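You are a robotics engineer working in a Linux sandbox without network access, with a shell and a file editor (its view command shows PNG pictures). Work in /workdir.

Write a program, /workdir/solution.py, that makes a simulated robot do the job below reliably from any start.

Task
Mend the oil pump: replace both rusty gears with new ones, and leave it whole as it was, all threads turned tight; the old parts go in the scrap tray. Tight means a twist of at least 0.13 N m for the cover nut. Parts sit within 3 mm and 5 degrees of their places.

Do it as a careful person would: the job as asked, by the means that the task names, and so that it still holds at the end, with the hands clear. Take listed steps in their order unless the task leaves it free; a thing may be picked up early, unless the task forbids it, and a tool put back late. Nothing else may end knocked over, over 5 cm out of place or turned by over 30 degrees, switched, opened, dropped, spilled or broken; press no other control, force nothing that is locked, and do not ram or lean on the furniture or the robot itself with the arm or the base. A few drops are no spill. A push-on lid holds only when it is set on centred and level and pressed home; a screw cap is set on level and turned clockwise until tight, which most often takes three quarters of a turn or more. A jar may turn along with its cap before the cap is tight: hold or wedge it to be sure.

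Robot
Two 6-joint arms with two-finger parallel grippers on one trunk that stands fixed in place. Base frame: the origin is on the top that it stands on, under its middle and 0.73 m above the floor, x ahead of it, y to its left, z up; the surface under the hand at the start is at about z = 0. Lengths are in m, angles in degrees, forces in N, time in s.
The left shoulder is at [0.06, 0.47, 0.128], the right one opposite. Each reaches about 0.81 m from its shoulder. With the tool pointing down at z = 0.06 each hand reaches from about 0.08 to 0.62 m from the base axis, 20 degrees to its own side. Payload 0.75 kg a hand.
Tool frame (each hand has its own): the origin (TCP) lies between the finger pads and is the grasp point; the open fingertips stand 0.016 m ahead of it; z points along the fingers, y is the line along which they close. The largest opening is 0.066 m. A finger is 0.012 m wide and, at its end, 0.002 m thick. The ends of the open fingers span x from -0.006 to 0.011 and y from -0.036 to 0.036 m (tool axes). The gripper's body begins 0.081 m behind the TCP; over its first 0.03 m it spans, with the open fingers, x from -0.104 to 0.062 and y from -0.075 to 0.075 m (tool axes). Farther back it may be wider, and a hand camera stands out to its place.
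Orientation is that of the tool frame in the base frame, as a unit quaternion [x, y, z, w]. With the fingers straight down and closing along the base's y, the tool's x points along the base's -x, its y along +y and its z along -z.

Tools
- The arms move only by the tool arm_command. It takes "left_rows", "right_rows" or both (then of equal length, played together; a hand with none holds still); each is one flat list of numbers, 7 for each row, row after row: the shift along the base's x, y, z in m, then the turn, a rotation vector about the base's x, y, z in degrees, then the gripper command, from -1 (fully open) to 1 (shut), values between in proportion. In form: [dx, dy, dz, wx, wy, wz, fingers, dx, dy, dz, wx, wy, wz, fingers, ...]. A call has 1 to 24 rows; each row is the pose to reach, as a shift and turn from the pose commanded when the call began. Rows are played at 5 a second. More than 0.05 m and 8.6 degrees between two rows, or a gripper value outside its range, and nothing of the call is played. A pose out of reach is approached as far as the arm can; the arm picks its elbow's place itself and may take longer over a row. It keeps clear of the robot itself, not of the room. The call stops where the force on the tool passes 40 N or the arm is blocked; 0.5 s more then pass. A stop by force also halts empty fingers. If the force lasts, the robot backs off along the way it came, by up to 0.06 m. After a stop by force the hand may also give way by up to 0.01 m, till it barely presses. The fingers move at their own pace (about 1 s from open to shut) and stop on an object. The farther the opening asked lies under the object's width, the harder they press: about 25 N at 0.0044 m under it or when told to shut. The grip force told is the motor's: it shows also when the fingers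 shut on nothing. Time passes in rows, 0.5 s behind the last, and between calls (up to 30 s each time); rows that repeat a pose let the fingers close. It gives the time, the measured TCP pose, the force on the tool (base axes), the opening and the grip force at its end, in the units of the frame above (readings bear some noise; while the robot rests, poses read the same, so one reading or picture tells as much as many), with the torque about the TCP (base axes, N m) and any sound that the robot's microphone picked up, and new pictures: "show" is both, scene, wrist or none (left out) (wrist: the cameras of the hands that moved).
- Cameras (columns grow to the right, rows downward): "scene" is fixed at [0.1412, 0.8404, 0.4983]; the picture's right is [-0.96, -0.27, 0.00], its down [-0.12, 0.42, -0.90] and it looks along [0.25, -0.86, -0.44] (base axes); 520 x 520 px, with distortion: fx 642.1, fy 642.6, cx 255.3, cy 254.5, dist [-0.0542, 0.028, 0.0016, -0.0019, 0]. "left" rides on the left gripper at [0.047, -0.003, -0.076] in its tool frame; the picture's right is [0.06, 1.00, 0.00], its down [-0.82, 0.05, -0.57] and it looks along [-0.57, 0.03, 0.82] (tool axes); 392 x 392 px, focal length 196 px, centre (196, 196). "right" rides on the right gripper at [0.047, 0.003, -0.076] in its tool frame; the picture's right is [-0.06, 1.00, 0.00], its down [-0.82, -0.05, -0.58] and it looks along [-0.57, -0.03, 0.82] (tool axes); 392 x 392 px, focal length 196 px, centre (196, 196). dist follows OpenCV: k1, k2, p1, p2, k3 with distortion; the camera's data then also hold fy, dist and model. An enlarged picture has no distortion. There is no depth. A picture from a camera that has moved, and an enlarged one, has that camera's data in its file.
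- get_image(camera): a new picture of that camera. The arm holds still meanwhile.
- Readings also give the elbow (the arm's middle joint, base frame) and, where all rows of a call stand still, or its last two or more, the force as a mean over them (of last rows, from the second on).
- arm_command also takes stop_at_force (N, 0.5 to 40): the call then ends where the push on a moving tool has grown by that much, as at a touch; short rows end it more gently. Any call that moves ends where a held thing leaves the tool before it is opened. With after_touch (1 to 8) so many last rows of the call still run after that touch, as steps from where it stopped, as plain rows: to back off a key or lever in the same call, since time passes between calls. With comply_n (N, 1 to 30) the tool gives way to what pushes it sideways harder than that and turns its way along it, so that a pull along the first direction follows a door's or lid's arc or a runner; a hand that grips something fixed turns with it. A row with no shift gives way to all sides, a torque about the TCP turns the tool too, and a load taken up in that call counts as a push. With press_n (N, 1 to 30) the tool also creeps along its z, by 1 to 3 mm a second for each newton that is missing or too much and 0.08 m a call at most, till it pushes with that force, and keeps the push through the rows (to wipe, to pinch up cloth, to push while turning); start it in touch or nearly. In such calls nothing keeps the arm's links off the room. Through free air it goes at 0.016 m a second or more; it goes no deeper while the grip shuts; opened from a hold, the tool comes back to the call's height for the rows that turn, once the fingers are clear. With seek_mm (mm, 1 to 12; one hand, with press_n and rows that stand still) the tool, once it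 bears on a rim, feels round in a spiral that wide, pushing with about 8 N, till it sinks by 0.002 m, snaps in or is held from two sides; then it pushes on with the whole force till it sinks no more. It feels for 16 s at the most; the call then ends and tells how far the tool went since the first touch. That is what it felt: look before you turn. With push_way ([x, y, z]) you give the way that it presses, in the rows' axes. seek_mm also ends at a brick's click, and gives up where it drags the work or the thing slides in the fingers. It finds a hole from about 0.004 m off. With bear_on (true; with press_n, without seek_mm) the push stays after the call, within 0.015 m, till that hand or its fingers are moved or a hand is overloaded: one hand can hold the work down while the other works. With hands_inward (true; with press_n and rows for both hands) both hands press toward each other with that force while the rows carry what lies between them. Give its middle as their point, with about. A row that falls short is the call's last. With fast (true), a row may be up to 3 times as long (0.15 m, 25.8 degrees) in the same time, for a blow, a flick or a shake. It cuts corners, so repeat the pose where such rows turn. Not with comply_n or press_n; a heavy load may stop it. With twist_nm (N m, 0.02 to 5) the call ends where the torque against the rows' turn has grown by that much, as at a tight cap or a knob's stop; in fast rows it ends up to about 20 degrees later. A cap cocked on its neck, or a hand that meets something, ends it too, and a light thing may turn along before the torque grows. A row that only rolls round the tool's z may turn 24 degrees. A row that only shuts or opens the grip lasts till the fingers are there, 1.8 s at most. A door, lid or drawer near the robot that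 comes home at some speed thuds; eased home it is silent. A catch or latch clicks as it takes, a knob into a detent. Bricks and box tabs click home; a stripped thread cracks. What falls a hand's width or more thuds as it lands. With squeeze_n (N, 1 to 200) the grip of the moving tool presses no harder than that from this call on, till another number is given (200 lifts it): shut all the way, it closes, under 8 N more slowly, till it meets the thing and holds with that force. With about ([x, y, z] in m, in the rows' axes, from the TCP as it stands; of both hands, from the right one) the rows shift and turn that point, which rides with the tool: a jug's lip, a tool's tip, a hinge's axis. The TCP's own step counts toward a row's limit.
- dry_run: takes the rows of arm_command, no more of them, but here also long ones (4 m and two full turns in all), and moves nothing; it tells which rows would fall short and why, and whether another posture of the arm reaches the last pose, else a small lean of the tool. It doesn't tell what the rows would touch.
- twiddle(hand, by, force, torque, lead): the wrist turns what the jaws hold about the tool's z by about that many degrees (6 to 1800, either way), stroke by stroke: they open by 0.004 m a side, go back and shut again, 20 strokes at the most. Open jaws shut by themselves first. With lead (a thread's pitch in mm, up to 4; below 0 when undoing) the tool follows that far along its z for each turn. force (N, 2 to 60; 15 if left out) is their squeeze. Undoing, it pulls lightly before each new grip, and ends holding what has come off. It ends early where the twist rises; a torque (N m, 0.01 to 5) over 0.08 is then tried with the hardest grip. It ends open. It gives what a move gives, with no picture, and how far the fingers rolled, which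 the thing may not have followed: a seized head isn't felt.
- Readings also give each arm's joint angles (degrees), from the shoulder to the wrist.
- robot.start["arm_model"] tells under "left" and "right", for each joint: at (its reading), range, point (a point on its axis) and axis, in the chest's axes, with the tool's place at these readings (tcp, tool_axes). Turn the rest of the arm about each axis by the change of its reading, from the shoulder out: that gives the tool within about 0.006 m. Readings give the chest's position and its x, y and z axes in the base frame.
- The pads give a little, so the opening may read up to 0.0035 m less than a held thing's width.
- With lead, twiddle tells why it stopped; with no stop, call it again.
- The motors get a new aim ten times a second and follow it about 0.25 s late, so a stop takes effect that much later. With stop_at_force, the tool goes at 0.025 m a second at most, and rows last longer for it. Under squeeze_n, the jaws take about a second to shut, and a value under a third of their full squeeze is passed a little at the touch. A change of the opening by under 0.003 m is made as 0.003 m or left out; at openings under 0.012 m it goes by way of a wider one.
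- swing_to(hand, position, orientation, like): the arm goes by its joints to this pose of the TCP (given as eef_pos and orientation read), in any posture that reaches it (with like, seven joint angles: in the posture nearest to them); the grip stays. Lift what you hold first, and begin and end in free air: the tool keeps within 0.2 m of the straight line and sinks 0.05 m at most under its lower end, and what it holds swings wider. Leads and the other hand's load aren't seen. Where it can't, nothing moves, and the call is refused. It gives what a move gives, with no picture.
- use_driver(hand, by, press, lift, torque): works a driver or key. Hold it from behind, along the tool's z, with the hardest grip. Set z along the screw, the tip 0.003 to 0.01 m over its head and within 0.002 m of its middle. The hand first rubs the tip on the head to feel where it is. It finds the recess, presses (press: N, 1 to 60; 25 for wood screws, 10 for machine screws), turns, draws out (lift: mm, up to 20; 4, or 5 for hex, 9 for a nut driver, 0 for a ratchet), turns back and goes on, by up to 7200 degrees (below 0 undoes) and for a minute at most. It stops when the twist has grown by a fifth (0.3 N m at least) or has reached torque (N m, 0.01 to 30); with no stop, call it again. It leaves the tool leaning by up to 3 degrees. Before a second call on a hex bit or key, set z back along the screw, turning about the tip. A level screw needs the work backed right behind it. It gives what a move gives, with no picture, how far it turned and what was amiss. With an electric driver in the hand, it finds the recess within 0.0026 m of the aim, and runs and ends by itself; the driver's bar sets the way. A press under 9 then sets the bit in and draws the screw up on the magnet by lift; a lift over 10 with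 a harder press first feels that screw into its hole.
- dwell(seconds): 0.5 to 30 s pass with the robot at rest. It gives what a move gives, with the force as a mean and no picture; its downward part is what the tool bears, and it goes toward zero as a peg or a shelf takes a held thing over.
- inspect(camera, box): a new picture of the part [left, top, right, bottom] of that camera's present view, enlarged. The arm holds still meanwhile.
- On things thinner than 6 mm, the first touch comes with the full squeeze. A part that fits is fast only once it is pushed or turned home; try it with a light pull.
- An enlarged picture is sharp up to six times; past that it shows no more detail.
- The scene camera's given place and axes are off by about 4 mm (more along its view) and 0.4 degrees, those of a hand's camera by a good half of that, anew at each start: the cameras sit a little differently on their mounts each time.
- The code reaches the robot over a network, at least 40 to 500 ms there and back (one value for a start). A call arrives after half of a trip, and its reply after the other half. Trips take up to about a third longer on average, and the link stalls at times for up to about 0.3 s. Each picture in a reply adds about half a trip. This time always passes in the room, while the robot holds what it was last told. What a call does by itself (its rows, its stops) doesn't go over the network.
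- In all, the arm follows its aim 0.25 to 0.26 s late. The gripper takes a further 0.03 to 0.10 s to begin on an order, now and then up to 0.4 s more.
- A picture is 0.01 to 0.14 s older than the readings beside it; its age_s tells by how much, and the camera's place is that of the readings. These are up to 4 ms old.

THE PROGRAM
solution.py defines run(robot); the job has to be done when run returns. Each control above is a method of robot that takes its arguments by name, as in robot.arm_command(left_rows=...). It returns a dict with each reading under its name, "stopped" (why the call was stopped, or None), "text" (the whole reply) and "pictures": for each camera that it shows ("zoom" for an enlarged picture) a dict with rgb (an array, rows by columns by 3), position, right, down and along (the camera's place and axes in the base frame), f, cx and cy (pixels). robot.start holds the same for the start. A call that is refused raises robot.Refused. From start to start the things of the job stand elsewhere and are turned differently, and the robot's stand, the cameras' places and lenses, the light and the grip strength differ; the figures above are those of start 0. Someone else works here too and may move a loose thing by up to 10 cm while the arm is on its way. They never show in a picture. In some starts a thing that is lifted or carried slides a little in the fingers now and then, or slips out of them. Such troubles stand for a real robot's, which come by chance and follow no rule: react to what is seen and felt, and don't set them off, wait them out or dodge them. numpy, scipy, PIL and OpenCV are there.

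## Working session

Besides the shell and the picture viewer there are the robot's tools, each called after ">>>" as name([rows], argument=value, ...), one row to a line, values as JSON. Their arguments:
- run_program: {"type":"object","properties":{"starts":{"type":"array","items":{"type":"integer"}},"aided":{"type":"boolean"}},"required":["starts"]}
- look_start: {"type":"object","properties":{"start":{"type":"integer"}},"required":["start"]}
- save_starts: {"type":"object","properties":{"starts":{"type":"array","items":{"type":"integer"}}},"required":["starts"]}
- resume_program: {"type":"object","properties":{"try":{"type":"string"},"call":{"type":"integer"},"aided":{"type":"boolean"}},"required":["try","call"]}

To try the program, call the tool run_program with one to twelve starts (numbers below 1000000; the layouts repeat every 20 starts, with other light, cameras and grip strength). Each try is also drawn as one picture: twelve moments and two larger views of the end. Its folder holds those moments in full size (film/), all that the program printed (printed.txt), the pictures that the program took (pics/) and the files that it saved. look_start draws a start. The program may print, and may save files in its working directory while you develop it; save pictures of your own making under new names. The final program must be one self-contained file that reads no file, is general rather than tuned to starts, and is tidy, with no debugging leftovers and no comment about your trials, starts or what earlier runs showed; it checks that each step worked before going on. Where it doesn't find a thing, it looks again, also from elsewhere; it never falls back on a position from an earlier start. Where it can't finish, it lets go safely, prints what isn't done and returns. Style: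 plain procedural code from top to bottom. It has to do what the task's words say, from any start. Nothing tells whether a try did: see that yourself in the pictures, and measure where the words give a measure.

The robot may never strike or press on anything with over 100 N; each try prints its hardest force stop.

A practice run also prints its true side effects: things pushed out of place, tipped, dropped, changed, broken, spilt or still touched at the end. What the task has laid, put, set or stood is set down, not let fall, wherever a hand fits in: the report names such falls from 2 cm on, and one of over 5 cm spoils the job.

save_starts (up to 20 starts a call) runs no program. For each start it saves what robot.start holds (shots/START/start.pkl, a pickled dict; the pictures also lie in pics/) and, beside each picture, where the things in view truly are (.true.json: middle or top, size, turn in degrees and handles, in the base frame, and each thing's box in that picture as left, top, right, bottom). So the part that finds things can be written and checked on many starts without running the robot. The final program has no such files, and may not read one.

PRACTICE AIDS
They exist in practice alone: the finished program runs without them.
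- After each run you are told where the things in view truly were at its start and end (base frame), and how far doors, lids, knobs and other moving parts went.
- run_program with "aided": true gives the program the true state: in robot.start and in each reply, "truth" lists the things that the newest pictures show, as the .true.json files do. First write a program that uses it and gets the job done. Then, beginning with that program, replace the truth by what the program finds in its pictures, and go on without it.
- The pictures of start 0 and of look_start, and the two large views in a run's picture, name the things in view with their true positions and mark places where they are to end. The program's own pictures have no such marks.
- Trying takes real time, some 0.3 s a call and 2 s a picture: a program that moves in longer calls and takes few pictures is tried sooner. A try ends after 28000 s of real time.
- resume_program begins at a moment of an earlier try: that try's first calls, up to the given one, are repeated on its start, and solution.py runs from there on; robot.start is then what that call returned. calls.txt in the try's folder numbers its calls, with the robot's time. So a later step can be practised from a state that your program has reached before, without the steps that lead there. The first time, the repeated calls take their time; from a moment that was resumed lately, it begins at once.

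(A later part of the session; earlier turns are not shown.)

```bash
cd /workdir; sed -n '/put_aside cover/,$p' runs/017_start61/notes.txt | cut -c1-210 | head -70
```

```text
===== 180 put_aside cover
#180 t340 choose_grip right slant 0 
#181 t344 fly r (-3.3 -0.1 113.9) h-180 lean1 q[71, 32, 64, 2, 83, -20] miss [ 0.6  0.1 -4.8 -0.8 -0.1 -0. ] calls 1 
#182 t344 sight_pump True 0.7 moved [-0.2  0.2  0.8 -0.  -0.  -0. ] 
#183 t344 recognise cover True 0.68 (-0.0 -0.0 52.1 y-0.0 t0.1) ERR [-0.  -0.   0.1] y-0 tilt 0 
#185 t347 recognise cover True 0.65 (-0.6 -0.1 52.1 y0.1 t0.2) ERR [-0.6 -0.1  0.1] y0 tilt 0 
#186 t348 settle True calls 1 miss [ 0.2  0.3 -1.1 -0.7  0.6 -0. ] 
#187 t350 take_hold r (-3.4 -0.5 72.8) h-180 lean1 q[71, 34, 69, 2, 77, -19] w53.8 F[0.4, 1.5, 2.0] M[0.16, 0.23, -0.02] cpu 1.6
# 188 STOPPED stopped in row 7 (right hand): the held thing left the tool; the commanded pose is now the measured one
# 188 arm_command stopped in row 7 (right hand): the held thing left the tool; the commanded pose is now the measured one
PRINT #189 Trying again: the cover slipped out of the fingers.
#193 t358 recognise cover False 0.13 (-1.0 1.6 95.0 y0.1 t0.3) ERR [-1.   1.5 43. ] y0 tilt 0 
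#194 t361 fly r (82.9 19.2 208.2) h-180 lean21 q[59, 4, 92, 14, 67, -34] miss [-1.6 -0.1 -8.1 -0.6 -0.6 -0.1] calls 1 
#196 t366 fly r (53.9 16.4 223.8) h-180 lean1 q[66, 21, 62, 3, 96, -24] miss [ -1.    1.  -11.5  -0.4  -1.1  -0. ] calls 1 
#198 t371 fly r (92.8 16.0 216.3) h-180 lean1 q[64, 14, 74, 3, 92, -27] miss [ 0.  -0.2 -4.1 -0.3 -0.4 -0.1] calls 1 
#200 t376 fly r (37.5 -99.6 202.2) h180 lean20 q[78, 3, 93, 8, 64, -13] miss [-1.2  0.5 -2.5 -0.2 -0.2  0.3] calls 1 
#202 t381 fly r (133.3 12.3 216.5) h-180 lean0 q[61, 6, 85, 3, 89, -29] miss [-0.5  1.8 -4.2 -0.1 -0.4 -0.2] calls 1 
#204 t388 fly r (40.2 -79.4 200.7) h-120 lean21 q[69, 14, 79, 23, 85, -82] miss [ 0.1 -2.1 -1.   0.9  0.2  0.5] calls 1 
#207 t398 fly r (452.2 22.4 279.9) h117 lean0 q[8, -27, 107, 2, 101, -19] miss [ 0.8 -2.5 -1.3  0.1  0.3  0.1] calls 2 
#208 t401 fly l (-99.3 83.8 196.2) h61 lean19 q[63, 4, 94, -16, 67, 41] miss [ 3.1 -0.6  4.2  1.1 -0.6 -0.7] calls 1 
#209 t401 detect cover 0.15 (-149.5 292.0 -10.3 y167.9 t4.2) cpu 2.1
#210 t401 recognise cover False 0.32 (-149.5 292.0 -10.3 y167.9 t4.2) ERR [-149.1  292.4  -62.3] y-12 tilt 0 
#211 t408 fly l (-433.7 69.7 273.0) h58 lean1 q[9, -27, 107, -5, 100, -18] miss [-0.   1.   3.9  0.  -0.6 -0.3] calls 1 
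#212 t411 fly r (172.6 11.6 212.7) h120 lean1 q[59, 0, 93, 2, 87, 28] miss [ 0.2  0.8 -0.4 -0.3  0.7  0.2] calls 1 
#214 t416 fly r (169.9 -67.2 215.9) h120 lean1 q[71, -6, 100, 2, 87, 40] miss [-0.5 -0.3 -3.8 -0.9  0.5 -0.1] calls 1 
#215 t416 detect cover 0.10 (18.4 215.2 0.0 y4.7 t0.0) cpu 2.9
#216 t416 recognise cover False 0.07 (18.4 215.2 0.0 y4.7 t0.0) ERR [ 18.4 215.2 -52. ] y5 tilt 0 
#217 t423 fly r (453.8 21.7 278.1) h118 lean0 q[8, -27, 107, 3, 100, -20] miss [-0.7 -1.8  0.5 -0.  -0.  -0.2] calls 1 
#218 t426 fly l (-187.4 28.3 209.1) h60 lean1 q[58, -5, 100, -4, 86, 33] miss [ 0.5 -0.7  2.9  0.7 -0.5  0. ] calls 1 
#220 t432 fly l (-433.0 69.2 276.2) h58 lean0 q[9, -27, 107, -4, 100, -19] miss [-0.8  1.5  0.7 -0.1 -0.4  0.1] calls 1 
#221 t436 fly r (127.3 -144.4 211.5) h120 lean1 q[85, -2, 96, 2, 87, 55] miss [-1.2 -1.3  0.4 -1.   0.6  0.1] calls 1 
#223 t442 fly r (454.4 22.1 277.6) h118 lean0 q[8, -27, 107, 3, 100, -21] miss [-1.3 -2.2  1.  -0.   0.1 -0.4] calls 1 
#224 t445 fly l (-191.5 -49.8 210.0) h60 lean1 q[71, -12, 107, -4, 86, 45] miss [ 1.2 -2.5  1.8  0.7 -0.4 -0.1] calls 1 
#226 t451 fly l (-434.3 71.3 272.9) h58 lean1 q[9, -26, 107, -4, 100, -19] miss [ 0.5 -0.6  4.   0.5 -0.4 -0.2] calls 1 
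#227 t454 fly r (178.4 133.5 213.3) h120 lean1 q[45, 15, 73, 2, 92, 15] miss [-0.6 -1.2 -0.7 -0.6  0.4  0.1] calls 1 
#229 t461 fly r (453.3 19.2 280.6) h118 lean1 q[8, -28, 107, 2, 100, -20] miss [-0.2  0.7 -2.  -0.6  0.1 -0.1] calls 1 
#230 t464 fly l (-192.2 -131.5 210.3) h60 lean1 q[87, -14, 110, -4, 85, 61] miss [-1.5 -0.8  1.3  0.7 -0.1 -0.1] calls 1 
#232 t471 fly l (-433.8 70.4 275.1) h58 lean1 q[9, -26, 107, -5, 100, -19] miss [-0.   0.3  1.8  0.2 -0.5 -0. ] calls 1 
#233 t475 fly r (166.3 -185.4 209.7) h120 lean1 q[92, -10, 105, 2, 86, 62] miss [-2.  -2.   2.1 -1.2  0.8 -0.1] calls 1 
#235 t482 fly r (455.1 22.3 276.7) h118 lean0 q[8, -27, 107, 3, 100, -20] miss [-2.  -2.3  1.9  0.2  0.2 -0. ] calls 1 
#236 t486 fly l (-156.8 -213.5 212.7) h60 lean1 q[102, -6, 102, -3, 86, 76] miss [-0.2 -0.4 -1.3  1.1  0.   0. ] calls 1 
#238 t492 fly l (-432.8 70.5 276.3) h58 lean1 q[9, -26, 107, -5, 101, -18] miss [-1.   0.2  0.6  0.3 -0.6 -0.1] calls 1 
#239 t495 fly r (293.7 7.4 211.6) h120 lean1 q[45, -18, 112, 2, 86, 15] miss [-1.1  0.   0.9 -0.3  0.5  0.3] calls 1 
#241 t500 fly r (291.4 -71.9 214.6) h120 lean1 q[60, -27, 120, 2, 88, 30] miss [-2.2 -0.7 -2.4 -0.9  0.3 -0.1] calls 1 
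#243 t505 fly r (453.0 21.6 278.4) h118 lean0 q[8, -27, 107, 3, 100, -20] miss [ 0.1 -1.7  0.2  0.2  0.  -0.1] calls 1 
#244 t507 fly l (-305.5 32.9 211.4) h60 lean0 q[43, -22, 116, -5, 87, 18] miss [-1.3 -0.3  0.5  0.2 -0.2 -0.1] calls 1 
#246 t512 fly l (-433.3 70.4 275.3) h58 lean0 q[9, -27, 107, -4, 100, -19] miss [-0.5  0.3  1.6 -0.  -0.4  0.1] calls 1 
#247 t516 fly r (203.0 -225.8 210.6) h120 lean1 q[100, -16, 111, 2, 86, 70] miss [-0.3 -3.2  1.2 -1.2  0.9 -0. ] calls 1 
#249 t523 fly r (220.8 194.0 201.6) h120 lean21 q[37, 6, 91, 0, 63, 7] miss [-3.8 -1.  -0.7 -0.9  0.5 -0.1] calls 1 
#251 t528 fly r (454.2 20.6 282.3) h118 lean1 q[8, -28, 107, 3, 100, -21] miss [-1.1 -0.6 -3.7 -0.8 -0.2 -0.2] calls 1 
#252 t532 fly l (-310.2 -45.6 211.6) h0 lean1 q[60, -33, 124, -5, 90, -25] miss [-0.  -1.7  0.1 -0.5 -0.3 -0.3] calls 1 
#254 t537 fly l (-276.9 -168.1 209.9) h30 lean0 q[97, -30, 123, -4, 89, 41] miss [ 1.6 -0.8  1.5  0.5 -0.1  0.2] calls 1 
#256 t543 fly l (-434.3 69.5 277.2) h58 lean0 q[9, -27, 107, -5, 101, -18] miss [ 0.5  1.2 -0.3 -0.2 -0.7 -0.1] calls 1 
#257 t546 fly r (298.3 126.3 211.3) h120 lean0 q[31, 0, 94, 3, 86, 1] miss [-0.6  1.   1.4 -0.3 -0.1 -0. ] calls 1 
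#259 t550 fly r (454.7 19.2 281.2) h118 lean0 q[8, -28, 107, 3, 101, -20] miss [-1.6  0.7 -2.6 -0.1 -0.  -0. ] calls 1 
#260 t553 fly l (-348.9 -5.3 213.5) h90 lean1 q[41, -34, 124, -4, 90, 45] miss [ 0.4 -0.3 -1.7 -0.2  1.   0.1] calls 1 
#262 t558 fly l (-433.2 70.4 276.8) h58 lean1 q[9, -26, 106, -5, 101, -18] miss [-0.6  0.3  0.1  0.2 -0.7 -0.1] calls 1 
#266 t569 fly r (329.4 -114.6 212.1) h0 lean2 q[64, -37, 126, 3, 93, 154] miss [-1.8  0.4  0.   0.8  1.8 -0.4] calls 4 
#271 t582 fly r (453.3 19.5 277.6) h118 lean0 q[8, -28, 108, 3, 100, -20] miss [-0.2  0.4  1.  -0.1 -0.4 -0.2] calls 4 
#277 t606 fly l (-315.2 -205.0 209.7) h-180 lean2 q[113, -37, 127, -5, 90, -153] miss [-1.6 -2.2  1.6  0.2  1.6 -0.4] calls 6 
#284 t634 fly l (-433.6 70.1 273.7) h58 lean1 q[9, -26, 107, -5, 100, -18] miss [-0.2  0.6  3.2  0.5 -0.8 -0. ] calls 6 
#285 t637 fly r (304.5 249.4 213.4) h120 lean1 q[23, 22, 62, 3, 95, -7] miss [-1.8 -2.2 -0.3 -0.6 -0.3  0.2] calls 1 
#287 t643 fly r (412.8 0.3 215.3) h120 lean1 q[20, -31, 122, 3, 89, -10] miss [-0.2  2.1 -2.7 -0.5 -0.3 -0. ] calls 1 
#289 t647 fly r (452.4 22.9 275.4) h118 lean0 q[8, -27, 108, 3, 100, -20] miss [ 0.6 -3.   3.2  0.3 -0.3 -0.3] calls 1 
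#291 t654 fly l (-425.2 80.3 210.6) h-180 lean1 q[10, -26, 119, -3, 87, 104] miss [ 0.2 -2.7  1.3 -0.1  1.3 -0.2] calls 2 
#294 t663 fly l (-434.5 71.3 274.9) h58 lean1 q[9, -26, 107, -5, 101, -18] miss [ 0.8 -0.6  2.   0.6 -0.9 -0.4] calls 2 
#300 t688 fly r (306.1 -202.1 198.1) h-31 lean22 q[85, -24, 123, 12, 102, -154] miss [-2.9  0.6  1.7  1.1  1.9  0.6] calls 6 
#306 t713 fly r (416.8 120.5 211.9) h30 lean1 q[13, -8, 103, 2, 86, 73] miss [0.7 1.8 0.9 0.3 0.9 0.1] calls 5 
#308 t718 fly r (384.6 -41.1 200.4) h0 lean21 q[49, -26, 124, -11, 98, 138] miss [-2.2  1.8  0.   0.8  0.8 -0.3] calls 1 
#311 t726 fly r (452.9 21.8 278.9) h118 lean1 q[8, -28, 108, 3, 99, -20] miss [ 0.2 -1.9 -0.3 -1.  -0.3  0.1] calls 2 
```

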